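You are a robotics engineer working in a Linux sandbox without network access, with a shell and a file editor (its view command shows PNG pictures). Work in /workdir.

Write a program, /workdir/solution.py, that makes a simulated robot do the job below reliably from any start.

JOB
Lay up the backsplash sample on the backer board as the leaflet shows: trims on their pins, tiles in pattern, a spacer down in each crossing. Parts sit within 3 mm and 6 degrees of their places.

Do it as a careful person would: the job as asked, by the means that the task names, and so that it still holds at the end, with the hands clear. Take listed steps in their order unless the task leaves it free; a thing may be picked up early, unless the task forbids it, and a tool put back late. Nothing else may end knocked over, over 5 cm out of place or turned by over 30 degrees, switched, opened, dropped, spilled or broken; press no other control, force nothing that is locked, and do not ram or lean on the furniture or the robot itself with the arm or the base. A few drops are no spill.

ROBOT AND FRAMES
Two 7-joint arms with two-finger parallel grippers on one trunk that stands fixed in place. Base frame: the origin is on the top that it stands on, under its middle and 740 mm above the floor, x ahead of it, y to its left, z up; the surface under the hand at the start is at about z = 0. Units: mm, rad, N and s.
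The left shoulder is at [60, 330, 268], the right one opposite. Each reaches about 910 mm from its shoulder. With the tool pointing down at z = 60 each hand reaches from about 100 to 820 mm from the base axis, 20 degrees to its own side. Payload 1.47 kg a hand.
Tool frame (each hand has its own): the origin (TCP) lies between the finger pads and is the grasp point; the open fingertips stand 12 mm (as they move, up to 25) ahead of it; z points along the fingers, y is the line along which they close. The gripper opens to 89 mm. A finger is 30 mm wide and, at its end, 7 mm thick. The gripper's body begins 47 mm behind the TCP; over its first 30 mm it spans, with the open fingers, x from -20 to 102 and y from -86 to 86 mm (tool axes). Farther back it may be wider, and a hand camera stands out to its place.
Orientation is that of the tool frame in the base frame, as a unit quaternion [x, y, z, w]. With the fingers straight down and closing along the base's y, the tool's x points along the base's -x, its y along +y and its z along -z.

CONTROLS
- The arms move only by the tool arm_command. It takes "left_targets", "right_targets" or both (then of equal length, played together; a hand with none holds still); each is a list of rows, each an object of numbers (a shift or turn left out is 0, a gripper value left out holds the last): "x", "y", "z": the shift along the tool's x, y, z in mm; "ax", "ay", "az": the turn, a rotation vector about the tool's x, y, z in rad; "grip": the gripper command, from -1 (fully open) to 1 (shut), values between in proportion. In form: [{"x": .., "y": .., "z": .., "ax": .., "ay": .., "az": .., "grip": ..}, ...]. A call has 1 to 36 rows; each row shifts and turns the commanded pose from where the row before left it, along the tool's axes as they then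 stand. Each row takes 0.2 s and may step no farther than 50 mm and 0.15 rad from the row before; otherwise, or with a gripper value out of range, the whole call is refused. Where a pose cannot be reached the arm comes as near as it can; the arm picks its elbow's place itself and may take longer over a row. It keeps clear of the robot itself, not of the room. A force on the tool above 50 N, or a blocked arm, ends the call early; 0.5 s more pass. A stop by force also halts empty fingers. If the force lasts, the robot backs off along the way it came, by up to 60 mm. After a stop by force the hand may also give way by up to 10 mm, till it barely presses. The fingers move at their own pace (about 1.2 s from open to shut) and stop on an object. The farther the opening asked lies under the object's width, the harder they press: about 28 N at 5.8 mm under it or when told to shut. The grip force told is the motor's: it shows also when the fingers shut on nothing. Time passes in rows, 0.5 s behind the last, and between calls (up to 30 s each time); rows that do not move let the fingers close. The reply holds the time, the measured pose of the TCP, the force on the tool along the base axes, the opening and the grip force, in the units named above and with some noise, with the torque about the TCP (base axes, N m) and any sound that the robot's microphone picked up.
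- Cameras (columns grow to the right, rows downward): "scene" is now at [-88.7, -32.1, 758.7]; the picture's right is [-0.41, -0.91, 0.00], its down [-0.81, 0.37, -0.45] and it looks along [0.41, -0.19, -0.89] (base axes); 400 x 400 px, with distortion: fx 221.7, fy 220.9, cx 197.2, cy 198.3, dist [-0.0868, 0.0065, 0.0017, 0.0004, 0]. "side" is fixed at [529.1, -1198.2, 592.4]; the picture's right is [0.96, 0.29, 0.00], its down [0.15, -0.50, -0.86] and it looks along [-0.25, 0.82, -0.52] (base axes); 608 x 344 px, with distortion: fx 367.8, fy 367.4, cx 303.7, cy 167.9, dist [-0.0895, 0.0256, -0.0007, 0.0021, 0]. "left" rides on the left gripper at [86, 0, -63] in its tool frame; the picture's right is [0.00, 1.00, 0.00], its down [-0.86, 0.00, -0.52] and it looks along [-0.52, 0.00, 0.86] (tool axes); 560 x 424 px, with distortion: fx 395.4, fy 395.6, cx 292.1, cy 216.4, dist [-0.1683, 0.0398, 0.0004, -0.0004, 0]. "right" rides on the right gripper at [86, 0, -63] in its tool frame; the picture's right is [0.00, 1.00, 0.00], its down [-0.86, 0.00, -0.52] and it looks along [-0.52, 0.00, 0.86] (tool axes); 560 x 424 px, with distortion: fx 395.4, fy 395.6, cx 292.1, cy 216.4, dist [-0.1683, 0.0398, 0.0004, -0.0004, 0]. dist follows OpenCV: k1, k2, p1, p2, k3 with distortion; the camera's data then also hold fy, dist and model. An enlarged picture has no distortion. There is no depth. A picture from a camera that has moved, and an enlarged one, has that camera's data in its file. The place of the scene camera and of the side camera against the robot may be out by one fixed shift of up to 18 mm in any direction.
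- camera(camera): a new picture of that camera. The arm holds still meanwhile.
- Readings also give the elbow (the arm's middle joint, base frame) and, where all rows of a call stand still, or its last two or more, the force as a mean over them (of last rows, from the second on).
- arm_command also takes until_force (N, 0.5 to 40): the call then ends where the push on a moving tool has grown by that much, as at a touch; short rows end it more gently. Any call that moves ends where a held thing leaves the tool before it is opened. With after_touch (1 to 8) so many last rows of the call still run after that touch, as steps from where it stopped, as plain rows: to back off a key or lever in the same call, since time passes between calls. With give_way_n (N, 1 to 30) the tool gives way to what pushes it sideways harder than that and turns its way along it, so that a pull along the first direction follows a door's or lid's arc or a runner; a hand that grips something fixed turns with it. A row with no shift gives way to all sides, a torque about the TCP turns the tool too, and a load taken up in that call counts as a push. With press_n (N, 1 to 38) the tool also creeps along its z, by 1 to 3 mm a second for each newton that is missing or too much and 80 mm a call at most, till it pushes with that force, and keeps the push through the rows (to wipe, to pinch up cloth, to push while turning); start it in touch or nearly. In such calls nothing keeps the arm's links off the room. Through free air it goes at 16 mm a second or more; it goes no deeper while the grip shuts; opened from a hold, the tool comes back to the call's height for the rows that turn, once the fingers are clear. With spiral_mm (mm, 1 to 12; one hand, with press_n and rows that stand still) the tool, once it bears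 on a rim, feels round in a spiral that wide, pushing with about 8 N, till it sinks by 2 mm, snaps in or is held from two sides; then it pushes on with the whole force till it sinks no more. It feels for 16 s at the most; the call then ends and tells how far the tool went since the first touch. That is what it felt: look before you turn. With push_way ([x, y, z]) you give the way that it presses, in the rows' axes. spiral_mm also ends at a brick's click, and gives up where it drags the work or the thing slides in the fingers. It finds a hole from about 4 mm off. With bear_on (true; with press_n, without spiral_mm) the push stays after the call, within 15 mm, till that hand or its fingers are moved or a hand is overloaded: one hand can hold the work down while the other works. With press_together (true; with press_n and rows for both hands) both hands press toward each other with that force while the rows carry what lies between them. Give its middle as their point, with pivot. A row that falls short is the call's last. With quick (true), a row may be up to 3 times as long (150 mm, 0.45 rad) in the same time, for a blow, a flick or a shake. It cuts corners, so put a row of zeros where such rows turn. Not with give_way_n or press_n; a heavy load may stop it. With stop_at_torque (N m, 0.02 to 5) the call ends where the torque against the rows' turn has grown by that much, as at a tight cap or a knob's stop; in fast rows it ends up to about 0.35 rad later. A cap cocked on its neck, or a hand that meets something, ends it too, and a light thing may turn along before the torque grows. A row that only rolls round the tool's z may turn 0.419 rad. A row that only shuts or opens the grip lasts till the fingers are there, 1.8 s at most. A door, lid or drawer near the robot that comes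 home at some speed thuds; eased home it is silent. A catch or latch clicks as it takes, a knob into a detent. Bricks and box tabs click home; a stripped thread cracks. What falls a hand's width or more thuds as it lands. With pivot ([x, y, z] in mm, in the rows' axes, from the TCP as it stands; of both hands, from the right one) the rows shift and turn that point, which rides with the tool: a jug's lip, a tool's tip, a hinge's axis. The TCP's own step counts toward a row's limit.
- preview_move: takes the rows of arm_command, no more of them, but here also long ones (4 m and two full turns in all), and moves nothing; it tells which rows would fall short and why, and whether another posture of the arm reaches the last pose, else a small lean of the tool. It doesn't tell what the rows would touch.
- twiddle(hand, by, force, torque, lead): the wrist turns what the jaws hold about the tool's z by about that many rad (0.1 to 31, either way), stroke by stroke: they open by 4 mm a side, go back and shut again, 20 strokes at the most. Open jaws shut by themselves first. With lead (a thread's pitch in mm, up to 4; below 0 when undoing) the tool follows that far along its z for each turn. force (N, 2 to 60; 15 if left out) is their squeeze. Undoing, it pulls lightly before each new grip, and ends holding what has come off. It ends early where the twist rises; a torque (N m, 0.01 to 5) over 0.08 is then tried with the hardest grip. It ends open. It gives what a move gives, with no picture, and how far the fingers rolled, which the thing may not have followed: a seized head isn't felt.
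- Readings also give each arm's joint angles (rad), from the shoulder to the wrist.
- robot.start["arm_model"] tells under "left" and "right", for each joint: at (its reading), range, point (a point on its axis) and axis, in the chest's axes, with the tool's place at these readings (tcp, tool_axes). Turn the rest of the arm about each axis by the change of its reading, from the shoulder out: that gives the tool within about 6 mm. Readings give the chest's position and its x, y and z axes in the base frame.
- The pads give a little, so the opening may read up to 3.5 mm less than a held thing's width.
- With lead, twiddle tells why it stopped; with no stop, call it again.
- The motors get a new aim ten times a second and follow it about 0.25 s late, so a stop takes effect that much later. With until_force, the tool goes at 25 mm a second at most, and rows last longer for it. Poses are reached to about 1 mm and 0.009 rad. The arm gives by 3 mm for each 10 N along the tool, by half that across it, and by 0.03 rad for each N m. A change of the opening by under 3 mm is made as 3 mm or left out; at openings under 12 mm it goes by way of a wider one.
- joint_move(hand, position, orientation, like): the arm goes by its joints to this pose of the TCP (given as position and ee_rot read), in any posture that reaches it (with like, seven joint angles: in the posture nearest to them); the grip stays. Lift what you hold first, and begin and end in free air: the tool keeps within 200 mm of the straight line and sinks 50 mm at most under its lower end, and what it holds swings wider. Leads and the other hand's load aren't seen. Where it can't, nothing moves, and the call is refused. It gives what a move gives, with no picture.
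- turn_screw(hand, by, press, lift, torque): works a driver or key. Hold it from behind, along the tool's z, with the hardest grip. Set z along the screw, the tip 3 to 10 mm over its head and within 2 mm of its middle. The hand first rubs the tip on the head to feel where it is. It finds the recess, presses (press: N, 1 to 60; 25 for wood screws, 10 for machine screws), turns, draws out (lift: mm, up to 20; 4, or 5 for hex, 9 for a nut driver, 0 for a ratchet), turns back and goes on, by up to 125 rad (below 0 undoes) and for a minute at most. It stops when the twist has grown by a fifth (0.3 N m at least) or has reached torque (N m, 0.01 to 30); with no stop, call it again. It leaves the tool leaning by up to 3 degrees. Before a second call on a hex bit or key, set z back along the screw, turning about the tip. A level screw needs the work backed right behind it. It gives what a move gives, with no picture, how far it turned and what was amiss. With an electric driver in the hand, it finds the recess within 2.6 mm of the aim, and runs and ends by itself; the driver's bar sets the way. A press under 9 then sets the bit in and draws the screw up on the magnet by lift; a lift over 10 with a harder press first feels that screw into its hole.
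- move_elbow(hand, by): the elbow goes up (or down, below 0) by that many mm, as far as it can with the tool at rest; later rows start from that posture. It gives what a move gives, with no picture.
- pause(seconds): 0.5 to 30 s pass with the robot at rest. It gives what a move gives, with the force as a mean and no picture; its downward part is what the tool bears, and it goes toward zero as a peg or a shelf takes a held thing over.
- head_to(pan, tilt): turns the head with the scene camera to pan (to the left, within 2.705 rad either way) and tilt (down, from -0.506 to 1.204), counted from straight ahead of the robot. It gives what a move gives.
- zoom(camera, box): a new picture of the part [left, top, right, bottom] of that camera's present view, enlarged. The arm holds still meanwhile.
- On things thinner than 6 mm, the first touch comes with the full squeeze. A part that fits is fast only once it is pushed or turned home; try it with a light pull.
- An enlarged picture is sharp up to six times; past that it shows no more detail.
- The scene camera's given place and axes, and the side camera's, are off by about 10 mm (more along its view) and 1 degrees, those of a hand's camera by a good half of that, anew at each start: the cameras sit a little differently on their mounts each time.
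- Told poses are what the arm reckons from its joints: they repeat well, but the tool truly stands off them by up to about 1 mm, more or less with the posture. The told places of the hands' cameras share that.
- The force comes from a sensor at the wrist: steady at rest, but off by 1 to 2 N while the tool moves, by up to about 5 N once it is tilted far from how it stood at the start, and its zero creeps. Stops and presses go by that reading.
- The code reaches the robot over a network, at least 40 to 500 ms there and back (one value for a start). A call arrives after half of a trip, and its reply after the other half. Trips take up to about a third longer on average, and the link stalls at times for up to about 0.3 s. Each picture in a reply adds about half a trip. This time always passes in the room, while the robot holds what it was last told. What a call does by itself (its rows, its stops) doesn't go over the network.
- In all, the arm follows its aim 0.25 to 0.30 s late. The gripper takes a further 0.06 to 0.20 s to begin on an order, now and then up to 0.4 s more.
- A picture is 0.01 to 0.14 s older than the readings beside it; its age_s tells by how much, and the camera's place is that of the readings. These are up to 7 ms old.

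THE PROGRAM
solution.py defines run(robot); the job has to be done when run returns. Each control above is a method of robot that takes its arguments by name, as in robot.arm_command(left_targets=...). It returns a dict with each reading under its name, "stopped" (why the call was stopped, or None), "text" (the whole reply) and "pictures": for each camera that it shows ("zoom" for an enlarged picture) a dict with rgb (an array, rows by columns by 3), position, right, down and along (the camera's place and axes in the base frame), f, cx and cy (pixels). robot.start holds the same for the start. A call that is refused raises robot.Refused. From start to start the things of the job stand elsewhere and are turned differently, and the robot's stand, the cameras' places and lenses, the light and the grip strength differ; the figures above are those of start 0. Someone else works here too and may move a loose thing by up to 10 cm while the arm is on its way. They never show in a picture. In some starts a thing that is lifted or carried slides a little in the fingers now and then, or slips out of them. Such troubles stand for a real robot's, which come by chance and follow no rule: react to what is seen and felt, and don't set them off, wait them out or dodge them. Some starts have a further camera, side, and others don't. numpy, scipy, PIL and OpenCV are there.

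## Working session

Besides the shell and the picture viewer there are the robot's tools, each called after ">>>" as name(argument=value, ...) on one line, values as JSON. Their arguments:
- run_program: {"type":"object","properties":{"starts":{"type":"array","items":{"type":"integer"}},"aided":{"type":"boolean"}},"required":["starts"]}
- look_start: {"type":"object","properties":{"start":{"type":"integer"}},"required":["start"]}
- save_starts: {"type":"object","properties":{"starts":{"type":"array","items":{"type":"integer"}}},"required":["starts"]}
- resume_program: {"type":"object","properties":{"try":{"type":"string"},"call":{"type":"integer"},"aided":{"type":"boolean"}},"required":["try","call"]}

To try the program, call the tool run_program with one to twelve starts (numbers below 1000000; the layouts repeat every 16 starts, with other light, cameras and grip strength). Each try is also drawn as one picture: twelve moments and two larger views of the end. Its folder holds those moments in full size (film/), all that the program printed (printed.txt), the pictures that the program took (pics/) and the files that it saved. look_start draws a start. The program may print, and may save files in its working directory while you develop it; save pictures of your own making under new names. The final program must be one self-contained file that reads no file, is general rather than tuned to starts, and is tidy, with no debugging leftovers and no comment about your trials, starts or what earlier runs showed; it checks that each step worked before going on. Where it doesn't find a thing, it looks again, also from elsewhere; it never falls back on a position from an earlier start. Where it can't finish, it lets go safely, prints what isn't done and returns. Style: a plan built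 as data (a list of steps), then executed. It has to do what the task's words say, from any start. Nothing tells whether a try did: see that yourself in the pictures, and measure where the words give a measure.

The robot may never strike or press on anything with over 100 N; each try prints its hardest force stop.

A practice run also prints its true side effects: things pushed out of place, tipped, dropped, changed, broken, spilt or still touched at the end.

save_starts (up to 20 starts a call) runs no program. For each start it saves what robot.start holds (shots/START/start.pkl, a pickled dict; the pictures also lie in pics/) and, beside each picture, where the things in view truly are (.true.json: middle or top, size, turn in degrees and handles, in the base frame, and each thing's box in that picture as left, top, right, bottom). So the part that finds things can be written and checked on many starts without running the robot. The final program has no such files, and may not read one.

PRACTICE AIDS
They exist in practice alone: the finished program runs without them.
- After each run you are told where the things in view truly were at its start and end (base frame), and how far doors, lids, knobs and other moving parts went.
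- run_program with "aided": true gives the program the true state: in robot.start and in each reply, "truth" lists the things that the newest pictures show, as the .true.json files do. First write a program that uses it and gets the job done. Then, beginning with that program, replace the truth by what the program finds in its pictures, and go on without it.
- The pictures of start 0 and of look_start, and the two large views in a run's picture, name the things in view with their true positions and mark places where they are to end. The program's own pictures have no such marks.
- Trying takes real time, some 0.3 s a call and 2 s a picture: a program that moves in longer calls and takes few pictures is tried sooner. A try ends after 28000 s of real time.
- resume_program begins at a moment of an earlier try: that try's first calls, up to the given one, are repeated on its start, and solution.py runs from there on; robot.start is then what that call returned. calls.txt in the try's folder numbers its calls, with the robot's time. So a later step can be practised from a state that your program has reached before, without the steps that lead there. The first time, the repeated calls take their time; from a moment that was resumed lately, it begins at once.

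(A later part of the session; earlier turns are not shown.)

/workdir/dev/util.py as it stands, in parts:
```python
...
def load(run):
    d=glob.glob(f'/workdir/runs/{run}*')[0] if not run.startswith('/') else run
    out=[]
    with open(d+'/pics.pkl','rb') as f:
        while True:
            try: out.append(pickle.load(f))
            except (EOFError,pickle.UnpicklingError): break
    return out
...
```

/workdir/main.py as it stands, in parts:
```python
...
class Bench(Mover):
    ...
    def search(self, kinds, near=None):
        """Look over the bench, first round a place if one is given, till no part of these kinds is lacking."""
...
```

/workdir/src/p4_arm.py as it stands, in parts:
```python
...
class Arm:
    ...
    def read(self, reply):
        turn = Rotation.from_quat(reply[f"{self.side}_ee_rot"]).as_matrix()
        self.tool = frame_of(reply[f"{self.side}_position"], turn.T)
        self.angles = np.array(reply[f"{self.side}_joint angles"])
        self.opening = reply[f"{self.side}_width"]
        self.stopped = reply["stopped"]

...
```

View /tmp/v1.png

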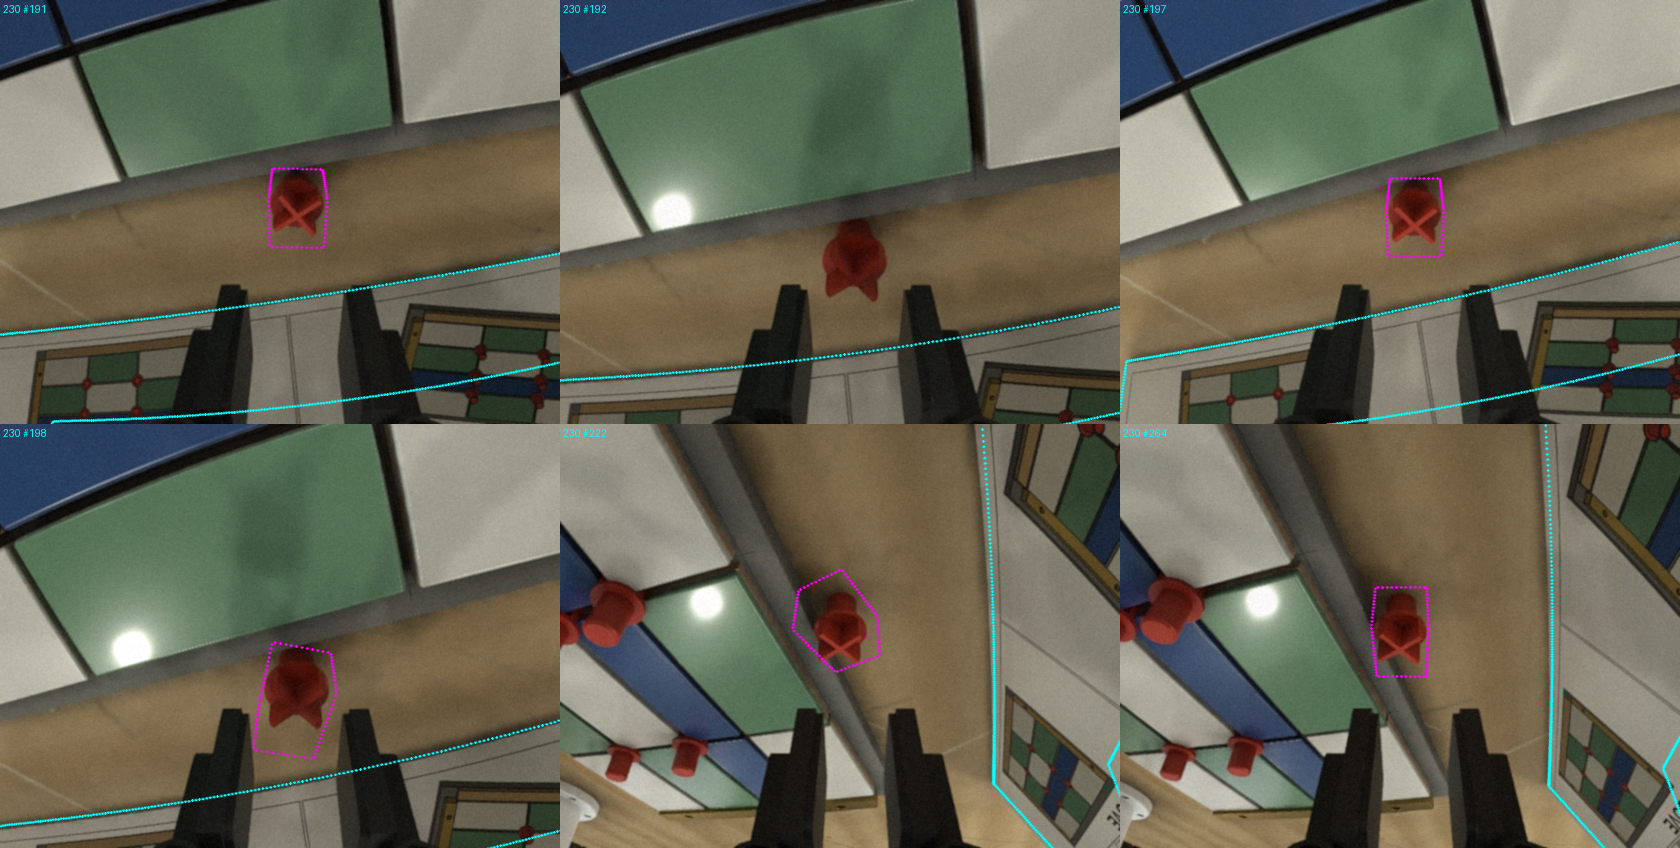

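View /tmp/v.png

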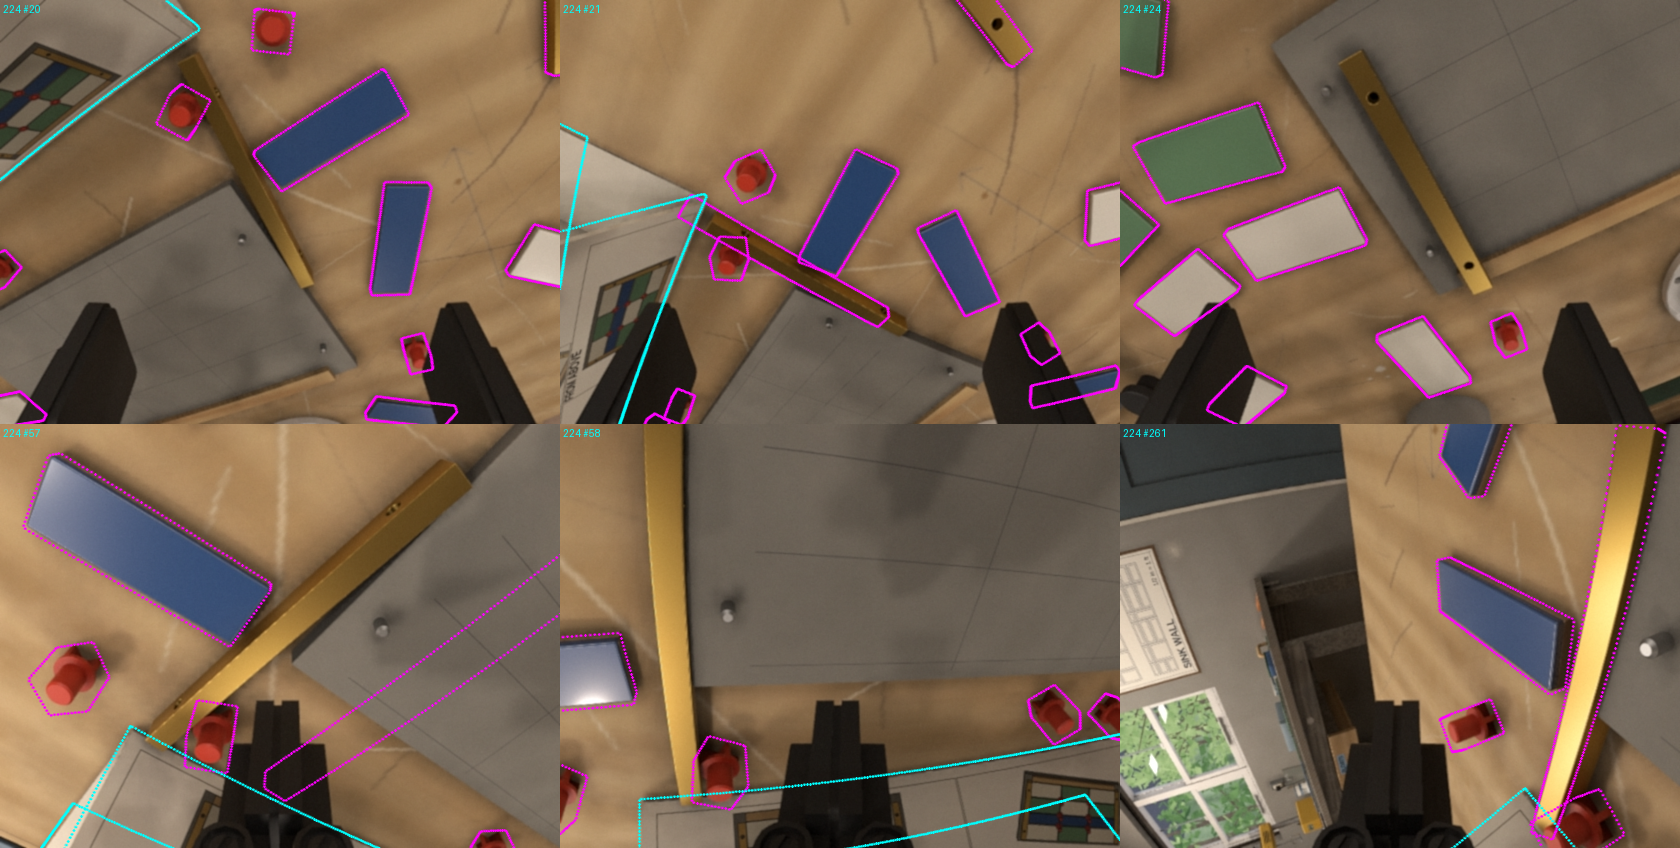

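```bash
cd /workdir && python3 - <<'E'
import glob,re,collections
C=collections.Counter();N=collections.Counter()
for d in sorted(glob.glob('runs/*')):
    try: L=open(d+'/log.txt',errors='ignore').read().split('\n')
    except: continue
    last=None;ev=[];picks=collections.Counter();inj=False
    for l in L:
        m=re.search(r'\] pick_up ([a-z ]+) \(',l)
        if m: last=m.group(1).strip();picks[last]+=1;t0=float(l[1:l.index('c')]);inj=False
        if 'INJECT' in l: inj=True
        if 'left the tool' in l and not inj:
            z=re.search(r'\(([-\d.]+),([-\d.]+),([-\d.]+) ',l)
            ev.append(f"{last}@{float(l[1:l.index('c')])-t0:.0f}s z{float(z.group(3)):.0f}");C[last]+=1
    if ev:
        N.update(picks); print(d[5:],ev)
print(C,N)
E
cat src/p4_arm.py src/p5_mover.py
```

```text
010_start103 ['green tile@6s z71', 'green tile@3s z71', 'white tile@3s z71']
012_start200 ['green tile@9s z45']
012_start201 ['green tile@23s z54', 'blue liner@4s z72', 'white tile@3s z71']
012_start204 ['green tile@1s z71', 'white tile@1s z71']
012_start205 ['white tile@2s z71', 'green tile@2s z70', 'green tile@2s z70', 'blue liner@4s z73', 'white tile@7s z71']
012_start207 ['white tile@6s z71', 'blue liner@2s z73', 'blue liner@3s z73']
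017_start210 ['white tile@3s z69']
017_start213 ['white tile@1s z69']
017_start215 ['green tile@1s z70', 'green tile@1s z70', 'white tile@6s z69', 'green tile@2s z70', 'green tile@3s z70', 'green tile@1s z72']
020_start209 ['white tile@1s z69', 'white tile@3s z69']
020_start210 ['trim@2s z72']
020_start213 ['blue liner@2s z71']
020_start223 ['blue liner@3s z71']
022_start213 ['green tile@3s z69']
022_start224 ['trim@9s z72']
022_start234 ['trim@74s z73']
022_start235 ['trim@2s z72']
Counter({'green tile': 13, 'white tile': 11, 'blue liner': 6, 'trim': 4}) Counter({'white tile': 90, 'green tile': 73, 'spacer': 67, 'blue liner': 52, 'trim': 39})
# ---------------------------------------------------------------------------------------- arms

WIDEST = 88.9
FINGER_THICKNESS = 7.7
WRIST_LENGTH = 247.0                # from the TCP back to the sixth joint
UPRIGHT_WRIST = 0.0
FLIPPED_WRISTS = (2.8, -2.8)        # angles of the fifth joint with which the hand gets close to its base
UPPER_ARM = (*((along, 0, 50) for along in range(0, 251, 50)), *((along, 75, 50) for along in (0, 55, 110)))
FOREARM = (*((back, 0, 52) for back in range(0, 351, 50)), (0, -52, 40), (50, -52, 36), (100, -35, 36))
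HEAD_POST = (box(56, 38, 0, 125).at(pose(-30)), box(62, 35, 0, 860).at(pose(-70)))


def fingertip(opening):
    """How far the fingertips stand ahead of the TCP."""
    return np.interp(opening, (0, 15, 33, 50, 67, 89), (24.6, 25.6, 25.3, 23.5, 20, 13))


def finger_shapes(opening):
    """The two fingers in the tool's frame, a little larger than they are."""
    tip = fingertip(opening)
    layers = ((12, 10, tip + 1.5), (17, 17, tip - 14), (17, 32, -47))
    return [Solid(np.vstack([lattice((-x, x), side * (opening / 2 + np.array([-1.2, y])), (z,))
                             for x, y, z in layers])) for side in (-1, 1)]


def hand_balls(opening):
    """Balls (x, y, z, radius) in the tool's frame that fill the gripper and its camera."""
    tip, y = fingertip(opening), opening / 2
    finger = [(x, y + 4, tip - 4, 4) for x in (-9, -3, 3, 9)]
    finger += [ball for x in (-7, 7) for ball in ((x, y + 7.5, tip - 16, 7), (x, y + 7, tip - 24, 9))]
    finger += [(0, y + 13, tip - 48, 19), (0, y + 18, -62, 24), (0, 22, -105, 38)]
    body = [(86, 0, -68, 23), (84, 0, -80, 20), (55, 0, -90, 28), (-40, 0, -96, 24), (-40, 0, -114, 24),
            (0, -48, -172, 16), (0, 0, -150, 42), (0, 0, -195, 42), (0, 0, -247, 48)]
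    return np.array([(x, side * y, z, r) for x, y, z, r in finger for side in (-1, 1)] + body)


class Arm:
    """One arm: its kinematics, its latest readings and its moves."""

    def __init__(self, robot, side):
        self.robot, self.side = robot, side
        model = robot.start["arm_model"][side]
        chest = frame_of(robot.start["chest position"], robot.start["chest axes"])
        self.zero, self.limits = np.array(model["at"]), np.array(model["range"])
        self.pivots = apply(chest, model["point"])
        self.axes = unit(np.array(model["axis"]) @ chest[:3, :3].T)
        self.tool_at_zero = chest @ frame_of(model["tcp"], model["tool_axes"])
        self.screws = np.zeros((7, 4, 4))
        self.screws[:, :3, :3] = np.cross(np.eye(3), self.axes[:, None])
        self.screws[:, :3, 3] = np.cross(self.pivots, self.axes)
        self.base = self.pivots[0, :2]
        self.sense = np.sign(self.axes[0, 2])
        self.column = np.array([(*self.base, 30 + 40 * k, r) for k, r in enumerate((90, 90, 78, 76, 72, 64, 56))])
        self.column_shape = drum((70, -1), (66, 40), (62, 330)).at(pose(*self.base))
        self.mount = np.eye(4)                          # the camera's true place from its told one
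        self.grey = np.log([118, 110, 98])              # the board as this camera shows it
        self.board = None                               # the board as this arm reckons it
        self.read(robot.start)
        self.aim = self.tool                            # the commanded pose, which rows go on from
        self.rest = self.angles                         # its posture while the other arm works
        self.trail = []                                 # postures that it came by, as a way back

    # Kinematics.

    def links(self, angles):
        turn = (np.asarray(angles) - self.zero)[..., None, None]
        frames = np.eye(4) + np.sin(turn) * self.screws + (1 - np.cos(turn)) * (self.screws @ self.screws)
        for k in range(1, 7):
            frames[..., k, :, :] = frames[..., k - 1, :, :] @ frames[..., k, :, :]
        return frames

    def joint_places(self, frames):
        return np.einsum("...kij,kj->...ki", frames[..., :3, :3], self.pivots) + frames[..., :3, 3]

    def tool_at(self, angles):
        return self.links(angles)[..., 6, :, :] @ self.tool_at_zero

    def solve(self, goal, angles, still=()):
        """The nearest joint angles that reach the goal without moving the joints named in still."""
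        angles = np.array(angles, float)
        for _ in range(30):
            frames = self.links(angles)
            tool = frames[6] @ self.tool_at_zero
            error = np.concatenate([(goal - tool)[:3, 3] / 300,
                                    cv2.Rodrigues(goal[:3, :3] @ tool[:3, :3].T)[0].ravel()])
            if norm(error) < 1e-3:
                return angles
            axes = np.einsum("kij,kj->ki", frames[:, :3, :3], self.axes)
            slope = np.hstack([np.cross(axes, tool[:3, 3] - self.joint_places(frames)) / 300, axes])
            slope[list(still)] = 0
            move = slope @ np.linalg.solve(slope.T @ slope + 1e-4 * np.eye(6), error)
            angles += move * min(1, 0.4 / np.abs(move).max())
        return None

    def allows(self, angles):
        return angles is not None and (np.abs(angles - self.limits.mean(axis=1))
                                       < np.ptp(self.limits, axis=1) / 2 - 0.025).all()

    def polar(self, frame):
        x, y = frame[:2, 3] - self.base
        return np.hypot(x, y), np.arctan2(y, x)

    def polar_pose(self, radius, bearing, z, yaw):
        x, y = self.base + radius * np.array([np.cos(bearing), np.sin(bearing)])
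        return pose(x, y, z, yaw) @ FINGERS_DOWN

    def posture(self, goal, wrist):
        """Joint angles for the goal with the elbow up and the fifth joint at the given angle."""
        bearing = self.polar(goal)[1]
        roll = wrap(self.sense * (bearing - heading(goal)) + wrist)
        bend = 1.2 if wrist == UPRIGHT_WRIST else -0.5
        angles = self.solve(goal, (self.sense * bearing, 0, 0, 2.0, wrist, bend, roll), still=(4,))
        if angles is not None:
            angles[6] = wrap(angles[6])
        return angles if self.allows(angles) else None

    def track(self, path, angles):
        """The postures that the arm goes through along a path, or None if it cannot."""
        postures = []
        for goal in path:
            free = self.solve(goal, angles)
            angles = free if self.allows(free) else self.solve(goal, angles, still=(4,))
            if not self.allows(angles):
                return None
            postures.append(angles)
        return np.array(postures)

    def paths(self, start, end, angles):
        """Ways for the tool between two poses, swinging round the arm's base where they are long."""
        (r0, b0), (r1, b1) = self.polar(start), self.polar(end)
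        roll = wrap(angles[6] + self.sense * (b1 - b0 - heading(end) + heading(start))) - angles[6]
        turn = b1 - b0 - self.sense * roll
        if apart(start, end) < 190 and abs(turn) < 0.8:
            yield between(start, end, 30, 0.14)
            return
        for middle in ((r0 + r1) / 2, r0, r1, 200, 450, 620):
            length = np.hypot(abs(r0 - middle) + abs(r1 - middle), max(r0, r1, middle) * (b1 - b0))
            shares = np.linspace(0, 1, int(max(length / 26, abs(turn) / 0.135)) + 2)[1:-1]
            radii = r0 * (1 - shares) ** 3 + 3 * middle * shares * (1 - shares) + r1 * shares ** 3
            yield [self.polar_pose(radius, b0 + (b1 - b0) * (3 - 2 * share) * share ** 2,
                                   start[2, 3] + (end - start)[2, 3] * share, heading(start) + turn * share)
                   for radius, share in zip(radii, shares)] + [end]

    def link_balls(self, postures):
        """Balls (x, y, z, radius) along the upper arm and the forearm, with their one-sided brackets."""
        frames = self.links(postures)
        _, shoulder, _, elbow, _, wrist, _ = np.moveaxis(self.joint_places(frames), -2, 0)
        axes = self.sense * np.einsum("...kij,kj->k...i", frames[..., :3, :3], self.axes)
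        balls = [(shoulder + along * axes[2] + aside * axes[1], radius) for along, aside, radius in UPPER_ARM]
        balls += [(elbow + aside * axes[3], 48) for aside in (-66, -20, 28)]
        balls += [(wrist - back * axes[4] + aside * axes[5], radius) for back, aside, radius in FOREARM]
        return np.stack([np.insert(centre, 3, radius, axis=-1) for centre, radius in balls], axis=-2)

    # Readings and moves.

    def read(self, reply):
        turn = Rotation.from_quat(reply[f"{self.side}_ee_rot"]).as_matrix()
        self.tool = frame_of(reply[f"{self.side}_position"], turn.T)
        self.angles = np.array(reply[f"{self.side}_joint angles"])
        self.opening = reply[f"{self.side}_width"]
        self.stopped = reply["stopped"]

    def rows(self, path):
        steps = [untwist(inverse(a) @ b) for a, b in zip([self.aim, *path], path)]
        return [dict(zip(("x", "y", "z", "ax", "ay", "az"), map(float, step))) for step in steps]

    def follow(self, stops, step=42.0, opening=None, **options):
        """Move the tool straight from stop to stop.  Tells whether nothing stopped it."""
        path = [self.aim]
        for stop in stops:
            path += between(path[-1], stop, step, 0.145)
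        for first in range(1, len(path), 36):
            part = path[first:first + 36]
            rows = self.rows(part)
            if opening is not None:
                rows[0]["grip"] = self.grip_value(opening)
            self.read(self.robot.arm_command(**{f"{self.side}_targets": rows}, **options))
            if self.stopped:
                self.take_up_aim([self.aim, *part])
                return False
            self.aim = part[-1]
        return True

    def take_up_aim(self, path):
        """After a stop, the commanded pose lies on the path as far as the tool got."""
        dense = [goal for a, b in zip(path, path[1:]) for goal in between(a, b, 0.5, 0.005)]
        gaps = [norm(untwist(inverse(goal) @ self.tool) * (1, 1, 1, 100, 100, 100)) for goal in dense]
        self.aim = dense[np.argmin(gaps)] if min(gaps) < 2.5 else self.tool

    def go(self, *stops, **options):
        """Move the tool through free air, and see that it arrives."""
        goal = stops[-1]
        for way in (stops, [goal]):
            if self.follow(way, **options) and not alike(goal, self.tool, 3, 1.7):      # it may still be on its way
                self.read(self.robot.pause(seconds=1))
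            if self.stopped:
                break
            if alike(goal, self.tool, 3, 1.7):
                return
            self.aim = self.tool
            if not alike(goal, self.tool, 15, 6):
                break
        raise Setback(f"the {self.side} hand did not get where it was sent")

    def gets_along(self, stops, **options):
        try:
            self.go(*stops, **options)
        except Setback:
            return False
        return True

    def go_exactly(self, goal):
        """Go to the goal, and make up for it if the tool comes to rest beside it."""
        self.go(goal)
        off = self.tool[:2, 3] - goal[:2, 3]
        if norm(off) > 0.6:
            self.aim = pose(*off * 0.7) @ self.aim
            self.go(goal)

    def feel_down(self, by, force, slowly=3):
        """Lower the tool, the last bit slowly, till it meets something.  Tells how far short of by it stopped."""
        goal = raised(self.aim, -by)
        path = between(self.aim, raised(goal, min(slowly, by - 0.5)), 3.5, 1)
        self.follow(path + between(path[-1], goal, 1.51, 1), step=3.6, until_force=force)
        return self.tool[2, 3] - goal[2, 3]

    @staticmethod
    def grip_value(opening):
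        return float(np.clip(1 - 2 * opening / WIDEST, -1, 1))

    def set_opening(self, opening):
        self.read(self.robot.arm_command(**{f"{self.side}_targets": [{"grip": self.grip_value(opening)}]}))

    def reaches(self, legs):
        """Ask the robot whether it can take the tool along the legs of a route."""
        path, ends = sum(legs, []), np.cumsum([len(leg) for leg in legs]) - 1
        picks = np.union1d(ends, np.linspace(0, ends[-1], 37 - len(legs)).round().astype(int))
        reply = self.robot.preview_move(**{f"{self.side}_targets": self.rows([path[k] for k in picks])})
        return "fall short" not in reply["text"]

    def swing(self, angles, goal):
        """Go by the joints to the goal, in the given posture.  Tells whether that worked."""
        turn = Rotation.from_matrix(goal[:3, :3]).as_quat()
        try:
            self.read(self.robot.joint_move(hand=self.side, position=goal[:3, 3].tolist(),
                                            orientation=turn.tolist(), like=np.asarray(angles).tolist()))
        except self.robot.Refused:
            return False
        arrived = not self.stopped and norm((self.tool - goal)[:3, 3]) < 3
        self.aim = goal if arrived else self.tool
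        return arrived and np.abs(self.angles - angles).max() < 0.5

    def picture(self):
        return Picture(self.robot.camera(camera=self.side)["pictures"][self.side], self)


# ------------------------------------------------------------------------------ motion planning

TALLEST = 290.0             # nothing on the bench stands higher
SAFE_HEIGHT = 350.0         # of the TCP
LOOK_HEIGHT = 100.0
CARRY_HEIGHT = 45.0         # of a carried part's underside
RELEASE = 4.0               # the fingers open by this much to let a part go
LOOK, GRASP, LIFT, CARRY, HOVER, SEAT = range(6)        # the stops of a route that moves a part


def carried_along(frames, balls):
    """Where balls that ride with a frame are for each of its poses."""
    centres = np.einsum("...ij,bj->...bi", frames[..., :3, :3], balls[:, :3]) + frames[..., None, :3, 3]
    return np.concatenate([centres, np.broadcast_to(balls[:, 3:], (*centres.shape[:-1], 1))], axis=-1)


def gap(moving, fixed):
    """The least gap between two sets of balls, for each pose of the moving set."""
    return (norm(moving[:, :, None, :3] - fixed[:, :3]) - moving[..., 3:] - fixed[:, 3]).min(axis=(1, 2))


@dataclass
class Route:
    """One of the ways to do a manoeuvre: tool poses to pass, and what the hand does on them."""
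    stops: list
    opening: float
    cost: float = 0.0
    arm: Arm = None             # None leaves the choice free
    part: Part = None           # the part that the fingers may touch
    hold: np.ndarray = None     # the tool in the part's frame, if the part is carried
    turn: float = 0.0           # which of the part's like turns it is set down in
    legs: list = field(default_factory=list)

    def balls(self, stop):
        """The hand and its load on the way to a stop."""
        if self.hold is None or stop <= LIFT:
            return hand_balls(self.opening)
        if stop == SEAT:
            return hand_balls(self.part.kind.width + RELEASE)
        half = self.part.kind.body.half
        spans = [np.linspace(-h + 7, h - 7, int(h / 8) + 1) for h in half[:2]]
        centres = apply(inverse(self.hold), lattice(*spans, (10,)))
        return np.vstack([hand_balls(self.part.kind.width), np.c_[centres, np.full(len(centres), 10)]])


class Mover:
    """Moves one arm at a time clear of the bench's things, with the other one parked."""

    def __init__(self, robot):
        self.arms = [Arm(robot, side) for side in ("left", "right")]
        self.active = None
        self.tall = list(HEAD_POST)
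        self.worktop = None         # the area known to hold nothing but the board and the parts

    def low_things(self, but=None):
        return []

    def add_to_worktop(self, points):
        known = [] if self.worktop is None else self.worktop.points[self.worktop.vertices]
        self.worktop = ConvexHull([*known, *points[:, :2]])

    def off_worktop(self, points):
        """How far the points lie outside the worktop; below zero inside it."""
        if self.worktop is None:
            return np.full(points.shape[:-1], np.inf)
        return (points[..., :2] @ self.worktop.equations[:, :2].T + self.worktop.equations[:, 2]).max(axis=-1)

    def other(self, arm):
        return self.arms[1 - self.arms.index(arm)]

    def hand_slack(self, hand, spare):
        """The room that the hand's balls have left at each pose: to tall things, and to low ones."""
        centres, radii = hand[..., :3], hand[..., 3]
        tall = [(solid.distance(centres) - radii).min(axis=1) - 6 for solid in self.tall]
        tall += [gap(hand, arm.column) for arm in self.arms]
        low = [centres[..., 2] - np.clip(2.2 * (self.off_worktop(centres) - 60), 0.5, TALLEST)]
        if (centres[..., 2] - radii).min() < 50:
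            low += [solid.distance(centres) for solid in self.low_things(spare)]
        return np.min(tall, axis=0), (np.min(low, axis=0) - radii).min(axis=1)

    def slack(self, arm, postures, balls, spare=None):
        """The room that the whole arm has left in each posture, with the other arm at its rest."""
        hand, links = carried_along(arm.tool_at(postures), balls), arm.link_balls(postures)
        tall, low = self.hand_slack(hand, spare)
        room = [solid.distance(links[..., :3]) - 10 for solid in self.tall]
        room.append(links[..., 2] - np.clip(110 + self.off_worktop(links), 45, 110))
        other = self.other(arm)
        resting = np.vstack([other.link_balls(other.rest),
                             carried_along(other.tool_at(other.rest), hand_balls(WIDEST))])
        return np.min([tall, (np.min(room, axis=0) - links[..., 3]).min(axis=1),
                       gap(links, resting) - 20, gap(hand, resting) - 20], axis=0), low

    def swings_clear(self, arm, start, end, margin):
        """Whether a move by the joints is free, with the margin away from its ends."""
        postures = np.linspace(start, end, int(np.abs(end - start).max() / 0.05) + 2)
        tall, low = self.slack(arm, postures, hand_balls(arm.opening))
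        places = arm.tool_at(postures)[:, :3, 3]
        from_ends = np.minimum(norm(places - places[0]), norm(places - places[-1]))
        needed = margin * np.minimum(from_ends / 100, 1) + min(tall[0], low[0], 0) - 0.1
        sunk = min(places[0, 2], places[-1, 2]) - places[:, 2].min()
        return (np.minimum(tall, low) >= needed).all() and sunk < 45

    @staticmethod
    def postures_round(arm, posture, sideways):
        """Postures above a given one and, if so wished, beside it."""
        tool = arm.tool_at(posture)
        radius, bearing = arm.polar(tool)
        radii = np.unique([radius, *np.clip([radius - 100, radius + 130], 300, 530)])
        places = [(r, bearing, z) for z in (SAFE_HEIGHT + 20, 300, 210, 130) if z > tool[2, 3] for r in radii]
        places += [(r, bearing + aside / r, tool[2, 3] + 20) for r in radii for aside in (-150, -60, 60, 150) if sideways]
        ways = [arm.solve(arm.polar_pose(*place, heading(tool)), posture, still=(4,)) for place in places]
        ways += [arm.posture(arm.polar_pose(r, bearing, SAFE_HEIGHT + 25, yaw), UPRIGHT_WRIST)
                 for r, yaw in ((np.clip(radius, 300, 530), heading(tool)), (330, bearing))]
        return [way for way in ways if arm.allows(way)]

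    def chain(self, arm, end):
        """The shortest list of postures by which the arm can swing to the end, or None."""
        for margin, sideways in ((25, False), (6, False), (6, True)):
            chains, unreached = [[arm.angles]], None
            for chain in chains:
                if self.swings_clear(arm, chain[-1], end, margin):
                    return [*chain, end]
                if unreached is None:
                    unreached = [way for each in (arm.angles, end) for way in self.postures_round(arm, each, sideways)]
                    unreached += arm.trail[-8:] * sideways
                free = [self.swings_clear(arm, chain[-1], way, margin) for way in unreached]
                chains += [[*chain, way] for way in itertools.compress(unreached, free)]
                unreached = [way for way, reached in zip(unreached, free) if not reached]
        return None

    def travel(self, arm, angles, goal):
        """Take the empty hand to the goal by the joints.  Tells whether that worked."""
        chain = self.chain(arm, angles)
        if chain is None:
            return False
        arm.trail += chain
        postures = []
        for start, end in zip(chain, chain[1:]):
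            postures += list(np.linspace(start, end, int(abs(end[0] - start[0]) / 1.3) + 2)[1:])
        return all(arm.swing(posture, arm.tool_at(posture)) for posture in postures[:-1]) and arm.swing(angles, goal)

    def withdraw(self, arm, height=LOOK_HEIGHT):
        if arm.aim[2, 3] < height - 5:
            arm.gets_along([at_height(arm.aim, height)])

    def park(self, arm):
        self.withdraw(arm)
        for bearing in np.sign(arm.base[1]) * np.radians((95, 75, 115)):
            goal = arm.polar_pose(400, bearing, SAFE_HEIGHT + 50, bearing)
            if self.travel(arm, arm.posture(goal, UPRIGHT_WRIST), goal):
                arm.rest = arm.angles
                return True
        return False

    def trace(self, arm, angles, route, from_here):
        """Go through a route in thought.  Gives its legs as lists of poses, or None."""
        legs = []
        for stop, (start, end) in enumerate(zip([arm.aim, *route.stops], route.stops)):
            if stop == 0 and not from_here:
                paths = [[end]]
            else:
                paths = arm.paths(start, end, angles)
            for path in paths:
                postures = arm.track(path, angles)
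                if postures is not None and np.min(self.slack(arm, postures, route.balls(stop), route.part)) >= 0:
                    break
            else:
                return None
            legs.append(path)
            angles = postures[-1]
        return legs

    def candidates(self, routes):
        """Routes with an arm and a wrist (None: as it stands), the most comfortable first."""
        ranked = []
        for route in routes:
            wrists = [stop @ pose(z=-WRIST_LENGTH) for stop in route.stops]
            farthest = 728 + 100 * max(tilt(stop) for stop in route.stops)
            for arm in [route.arm] if route.arm else self.arms:
                radii, bearings = np.transpose([arm.polar(wrist) for wrist in wrists])
                if radii.min() < 110 or radii.max() > farthest or np.abs(bearings).max() > 2.9:
                    continue
                cost = route.cost + 2 * (arm is not self.active) + max(radii.max() - 640, 0) / 50
                cramped = max(260 - radii.min(), 0) / 25
                first = route.stops[0]
                if (arm is self.active and apart(first, arm.aim) < 130 and abs((first - arm.aim)[2, 3]) < 130
                        and abs(wrap(heading(first) - heading(arm.aim))) < 0.8):
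                    ranked.append((cost - 1.5 + min(cramped, 1), route, arm, None))
                if radii.min() > 195:
                    twisted = np.abs(wrap(bearings - [heading(stop) for stop in route.stops])).max()
                    ranked.append((cost + cramped + max(twisted - 2.4, 0), route, arm, UPRIGHT_WRIST))
                if radii.max() < 570 and first[2, 3] < 260:
                    ranked += [(cost + 4, route, arm, wrist) for wrist in FLIPPED_WRISTS]
        return [entry[1:] for entry in sorted(ranked, key=lambda entry: entry[0])]

    def ways(self, routes):
        """The routes that can be done, each with its arm and first posture, best first."""
        fitting = {}
        for route, arm, wrist in self.candidates(routes):
            if id(route) not in fitting:
                fitting[id(route)] = all(
                    np.min(self.hand_slack(carried_along(stop[None], route.balls(k)), route.part)) >= 0
                    for k, stop in enumerate(route.stops))
            if not fitting[id(route)]:
                continue
            angles = arm.angles if wrist is None else arm.posture(route.stops[0], wrist)
            legs = angles is not None and self.trace(arm, angles, route, wrist is None)
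            if legs:
                yield replace(route, arm=arm, legs=legs), None if wrist is None else angles

    def possible(self, routes):
        return next(self.ways(routes), None) is not None

    def enter(self, routes):
        """Bring a hand to the first stop of the best route.  Gives that route, or None."""
        for route, angles in itertools.islice(self.ways(routes), 8):
            arm = route.arm
            if self.active not in (None, arm) and not self.park(self.active):
                raise Setback("an arm cannot be parked")
            self.active = arm
            if angles is None:
                arm.trail.append(arm.angles)
                arrived = arm.gets_along(route.legs[0], opening=route.opening)
            else:
                self.withdraw(arm, min(LOOK_HEIGHT, route.stops[0][2, 3]))
                if abs(arm.opening - route.opening) > 4:
                    arm.set_opening(route.opening)
                arrived = self.travel(arm, angles, route.stops[0])
            if arrived and abs(arm.opening - route.opening) > 4:
                arm.set_opening(route.opening)
            if arrived and (len(route.legs) == 1 or arm.reaches(route.legs[1:])):
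                return route
        return None
```

```bash
cd /workdir && cat dev/ed.py; cat dev/job.py; cat dev/fallen.py; grep -n "FALLEN\|RIGHTED\|\.width ==\|\.hue" src/*.py | cut -c1-170; python3 - <<'E'
import json,glob
f=sorted(glob.glob('/workdir/shots/0/**/*.true.json',recursive=True))[0]
d=json.load(open(f)); 
for t in (d if isinstance(d,list) else d.get('things',d)): print(str(t)[:200])
E
```

```text
def sub(f,a,b,n=1):
    import glob
    f=glob.glob(f'/workdir/src/{f}*')[0] if '/' not in f else f
    s=open(f).read(); assert s.count(a)>=1,(f,a); assert n==0 or s.count(a)==1,('many',f,a); open(f,'w').write(s.replace(a,b))
def block(f,start,end,new):
    """replace from the text start up to (not including) the text end"""
    import glob
    f=glob.glob(f'/workdir/src/{f}*')[0] if '/' not in f else f
    s=open(f).read(); i=s.index(start); j=s.index(end,i+1) if end else len(s); open(f,'w').write(s[:i]+new+s[j:])
def _truth(j, kindname=None, near=None):
    t = _S['last'].get('truth')
    if not t or near is None: return ''
    b = [x for x in t if x['name'] != 'backer board']
    if not b: return ''
    x = min(b, key=lambda x: norm(np.array(x['centre'][:2]) - near[:2, 3]))
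    return f" TRUE {x['centre']} y{x['yaw']} t{x['tilt']}"
def _fit(f): return f"{f.hits}/{f.match.in_view} pin{f.pinning}"
_pf = Picture.fit
def _pf2(self, *a, **k):
    r = _pf(self, *a, **k); _S.setdefault('fits', []).append(r); _S['fits'] = _S['fits'][-50:]; return r
Picture.fit = _pf2
def _best(at): return next((_fit(f) for f in _S['fits'][::-1] if f.at is at), _fit(_S['fits'][-1]))
_wrap(Handler, 'in_hand', lambda s, r, pic: f"#{pic.n} hold {_p(s.held.hold)} {_best(r)}")
_wrap(Handler, 'pick_up', lambda s, r, route: f"{route.part.kind.name} {_p(route.part.at)} hold {_p(route.hold)} w {route.arm.opening}" + _truth(s, near=route.part.at))
_wrap(Job, 'line_up', lambda s, r, place: f"goal {_p(r)} from {_p(s.held.arm.tool)}")
_wrap(Arm, 'feel_down', lambda s, r, by, force, **k: f"by {by:.1f} short {r:.1f}")
_wrap(Job, 'gauge', lambda s, r, pic, part, **k: f"#{pic.n} {part.kind.name} {_p(r[0])} {_fit(_S['fits'][-1])}" + _truth(s, near=part.at))
_wrap(Handler, 'move_aside', lambda s, r, *a: f"-> {r}")
_drag = Handler.drag
def _drag2(route):
    _log('drag', route.part.kind.name, (route.stops[2] - route.stops[1])[:2, 3] @ _S['job'].board[:2, :2], _p(route.stops[1])); _drag(route)
Handler.drag = staticmethod(_drag2)
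_wrap(Handler, 'drag_clear', lambda s, r, *a: f"-> {r}")
_wrap(Job, 'lay', lambda s, r, step: f"===== {step.name}: {_p(s.laid[step])} misfit {s.misfit(step, s.laid[step]):.2f}")
_wrap(Job, 'doubtful_steps', lambda s, r: f"DOUBT {[x.name for x in r]}")
_wrap(Bench, 'refind_board', lambda s, r: f"REFOUND {_p(s.board)}")
_wrap(Job, 'finish', lambda s, r, step, *a: f"----- {step.name}")
_wrap(Bench, 'measure', lambda s, r, pic, kind, guess, known: f"ODD #{pic.n} {r.kind.name} {_p(r.at)}" if r and (r.kind is FALLEN or tilt(r.at) > 0.02 or r.at[2, 3] > 1 and not known) else None)
_run = run
def run(robot):
    try: _run(_Robot(robot))
    except Exception: _log(_tb.format_exc()); print(_tb.format_exc()[-600:])
    print(_S['t'], _S['n'], 'cpu %.0f' % _time.process_time(), 'setbacks', open('log.txt').read().count('SETBACK'))


def _run(robot):
    job = Job(robot); job.survey(); rng = np.random.default_rng(int(job.board[0, 3] * 100))
    for n in range(4):
        try:
            parts = [p for p in job.loose if p.kind is SPACER]
            route = job.approach([parts[rng.integers(len(parts))]], lambda part: job.carry_routes(part))
            if route is None: continue
            job.pick_up(route); arm = route.arm
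            arm.go(route.stops[LIFT]); _log('INJECT knock')
            arm.follow([at_height(arm.aim @ pitched(0.75), 42)])
            arm.set_opening(40); job.held = None
            arm.follow([route.stops[LIFT]]); job.withdraw(arm)
            job.search([SPACER], arm.tool[:3, 3])
            for k in range(3):
                try:
                    fallen = [p for p in job.loose if p.kind is FALLEN] or [job.loose[-1]]
                    if fallen[0].kind is SPACER:
                        job.approach(fallen, lambda part: job.carry_routes(part)); break
                    if job.move_aside(fallen):
                        job.note(job.active.picture()); _log('RIGHTED?', job.loose[-1].kind.name)
                    else: job.drag_clear(fallen, 25)
                except Setback:
                    job.empty_hand(); job.search([SPACER], arm.tool[:3, 3])
        except Setback:
            job.empty_hand()
    job.stand_clear()
src/p2_things.py:64:FALLEN = spacer_kind("fallen spacer", box(15.6, 11, 0, 24), ON_ITS_SIDE,
src/p2_things.py:66:RIGHTED = pose(9.5) @ pitched(0.35) @ pose(-9.5) @ inverse(ON_ITS_SIDE)     # let go like this, it rocks upright
src/p2_things.py:149:        return kind.width == self.kind.width and (overlaps or apart(at, self.at) < 20)
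src/p3_vision.py:214:        coloured = (has_hue(self.tones, kind.hue) & self.valid).astype(np.uint8)
src/p6_bench.py:233:        twins = [part.solid.grown(1.5).as_backdrop() for part in others if part.kind.hue == kind.hue]
src/p6_bench.py:274:                odd = fit_from(FALLEN, [pose(yaw=k * PI / 6) for k in range(12)])
src/p6_bench.py:280:                kind, fit = FALLEN, odd
src/p6_bench.py:294:            return has_hue(tones, kind.hue).mean() > 0.6 and (at[2, 3] < 1.5 or tones.mean() > 0.2)
src/p6_bench.py:295:        return has_hue(tones, kind.hue).mean() > 0.25
src/p6_bench.py:310:        return any(step.kind.width == kind.width and apart(at, self.board @ laid) < (18 if step.kind is kind else 8)
src/p6_bench.py:334:            if not self.on_board(part) or part.kind.hue in [each.hue for each in self.lacking()]:
src/p6_bench.py:359:        have = [SPACER if part.kind is FALLEN else part.kind for part in self.loose]
src/p7_handler.py:36:                end = place @ pose(yaw=turn) @ (RIGHTED if kind is FALLEN else pose())
src/p7_handler.py:165:                    self.put_down(Part(SPACER if part.kind is FALLEN else part.kind, spot), route.stops[SEAT])
src/p7_handler.py:252:                     or [part for part in self.loose if part.kind.hue == kind.hue])
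{'name': 'backer board', 'centre': [301.0, -274.0, 11.0], 'size': [370.0, 230.0, 22.0], 'yaw': -91.0, 'tilt': 0, 'foot_top_z': [0.0, 22.0], 'box': [-13, -19, 150, 127]}
{'name': 'edge trim', 'centre': [466.0, -729.0, 6.0], 'size': [16.0, 196.0, 12.0], 'yaw': 75.0, 'tilt': 0, 'foot_top_z': [0.0, 12.0]}
{'name': 'edge trim', 'centre': [390.0, -641.0, 6.0], 'size': [16.0, 196.0, 12.0], 'yaw': -98.0, 'tilt': 0, 'foot_top_z': [0.0, 12.0]}
{'name': 'wall tile', 'centre': [197.0, -677.0, 5.0], 'size': [104.0, 50.0, 9.0], 'yaw': 45.0, 'tilt': 0, 'foot_top_z': [0.0, 9.0]}
{'name': 'wall tile', 'centre': [565.0, 188.0, 5.0], 'size': [104.0, 50.0, 9.0], 'yaw': 39.0, 'tilt': 0, 'foot_top_z': [0.0, 9.0], 'box': [368, 196, 452, 281]}
{'name': 'wall tile', 'centre': [299.0, 120.0, 5.0], 'size': [104.0, 50.0, 9.0], 'yaw': -84.0, 'tilt': 0, 'foot_top_z': [0.0, 9.0], 'box': [309, -24, 438, 15]}
{'name': 'wall tile', 'centre': [505.0, 5.0, 5.0], 'size': [104.0, 50.0, 9.0], 'yaw': -139.0, 'tilt': 0, 'foot_top_z': [0.0, 9.0], 'box': [193, 142, 297, 240]}
{'name': 'wall tile', 'centre': [297.0, -14.0, 5.0], 'size': [104.0, 50.0, 9.0], 'yaw': -99.0, 'tilt': 0, 'foot_top_z': [0.0, 9.0], 'box': [145, -24, 274, 17]}
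{'name': 'wall tile', 'centre': [383.0, 140.0, 5.0], 'size': [104.0, 50.0, 9.0], 'yaw': -82.0, 'tilt': 0, 'foot_top_z': [0.0, 9.0], 'box': [328, 37, 448, 112]}
{'name': 'liner tile', 'centre': [409.0, -542.0, 5.0], 'size': [104.0, 34.0, 9.0], 'yaw': -86.0, 'tilt': 0, 'foot_top_z': [0.0, 9.0]}
{'name': 'liner tile', 'centre': [59.0, -472.0, 5.0], 'size': [104.0, 34.0, 9.0], 'yaw': 44.0, 'tilt': 0, 'foot_top_z': [0.0, 9.0]}
{'name': 'liner tile', 'centre': [299.0, -547.0, 5.0], 'size': [104.0, 34.0, 9.0], 'yaw': 150.0, 'tilt': 0, 'foot_top_z': [0.0, 9.0]}
{'name': 'wall tile', 'centre': [152.0, 182.0, 5.0], 'size': [104.0, 50.0, 9.0], 'yaw': 108.0, 'tilt': 0, 'foot_top_z': [0.0, 9.0]}
{'name': 'wall tile', 'centre': [386.0, -1.0, 5.0], 'size': [104.0, 50.0, 9.0], 'yaw': -106.0, 'tilt': 0, 'foot_top_z': [0.0, 9.0], 'box': [171, 33, 295, 121]}
{'name': 'wall tile', 'centre': [116.0, -33.0, 5.0], 'size': [104.0, 50.0, 9.0], 'yaw': 180.0, 'tilt': 0, 'foot_top_z': [0.0, 9.0]}
{'name': 'cross spacer', 'centre': [115.0, -120.0, 14.0], 'size': [22.0, 22.0, 28.0], 'yaw': 1.0, 'tilt': 0, 'foot_top_z': [0.0, 28.0]}
```

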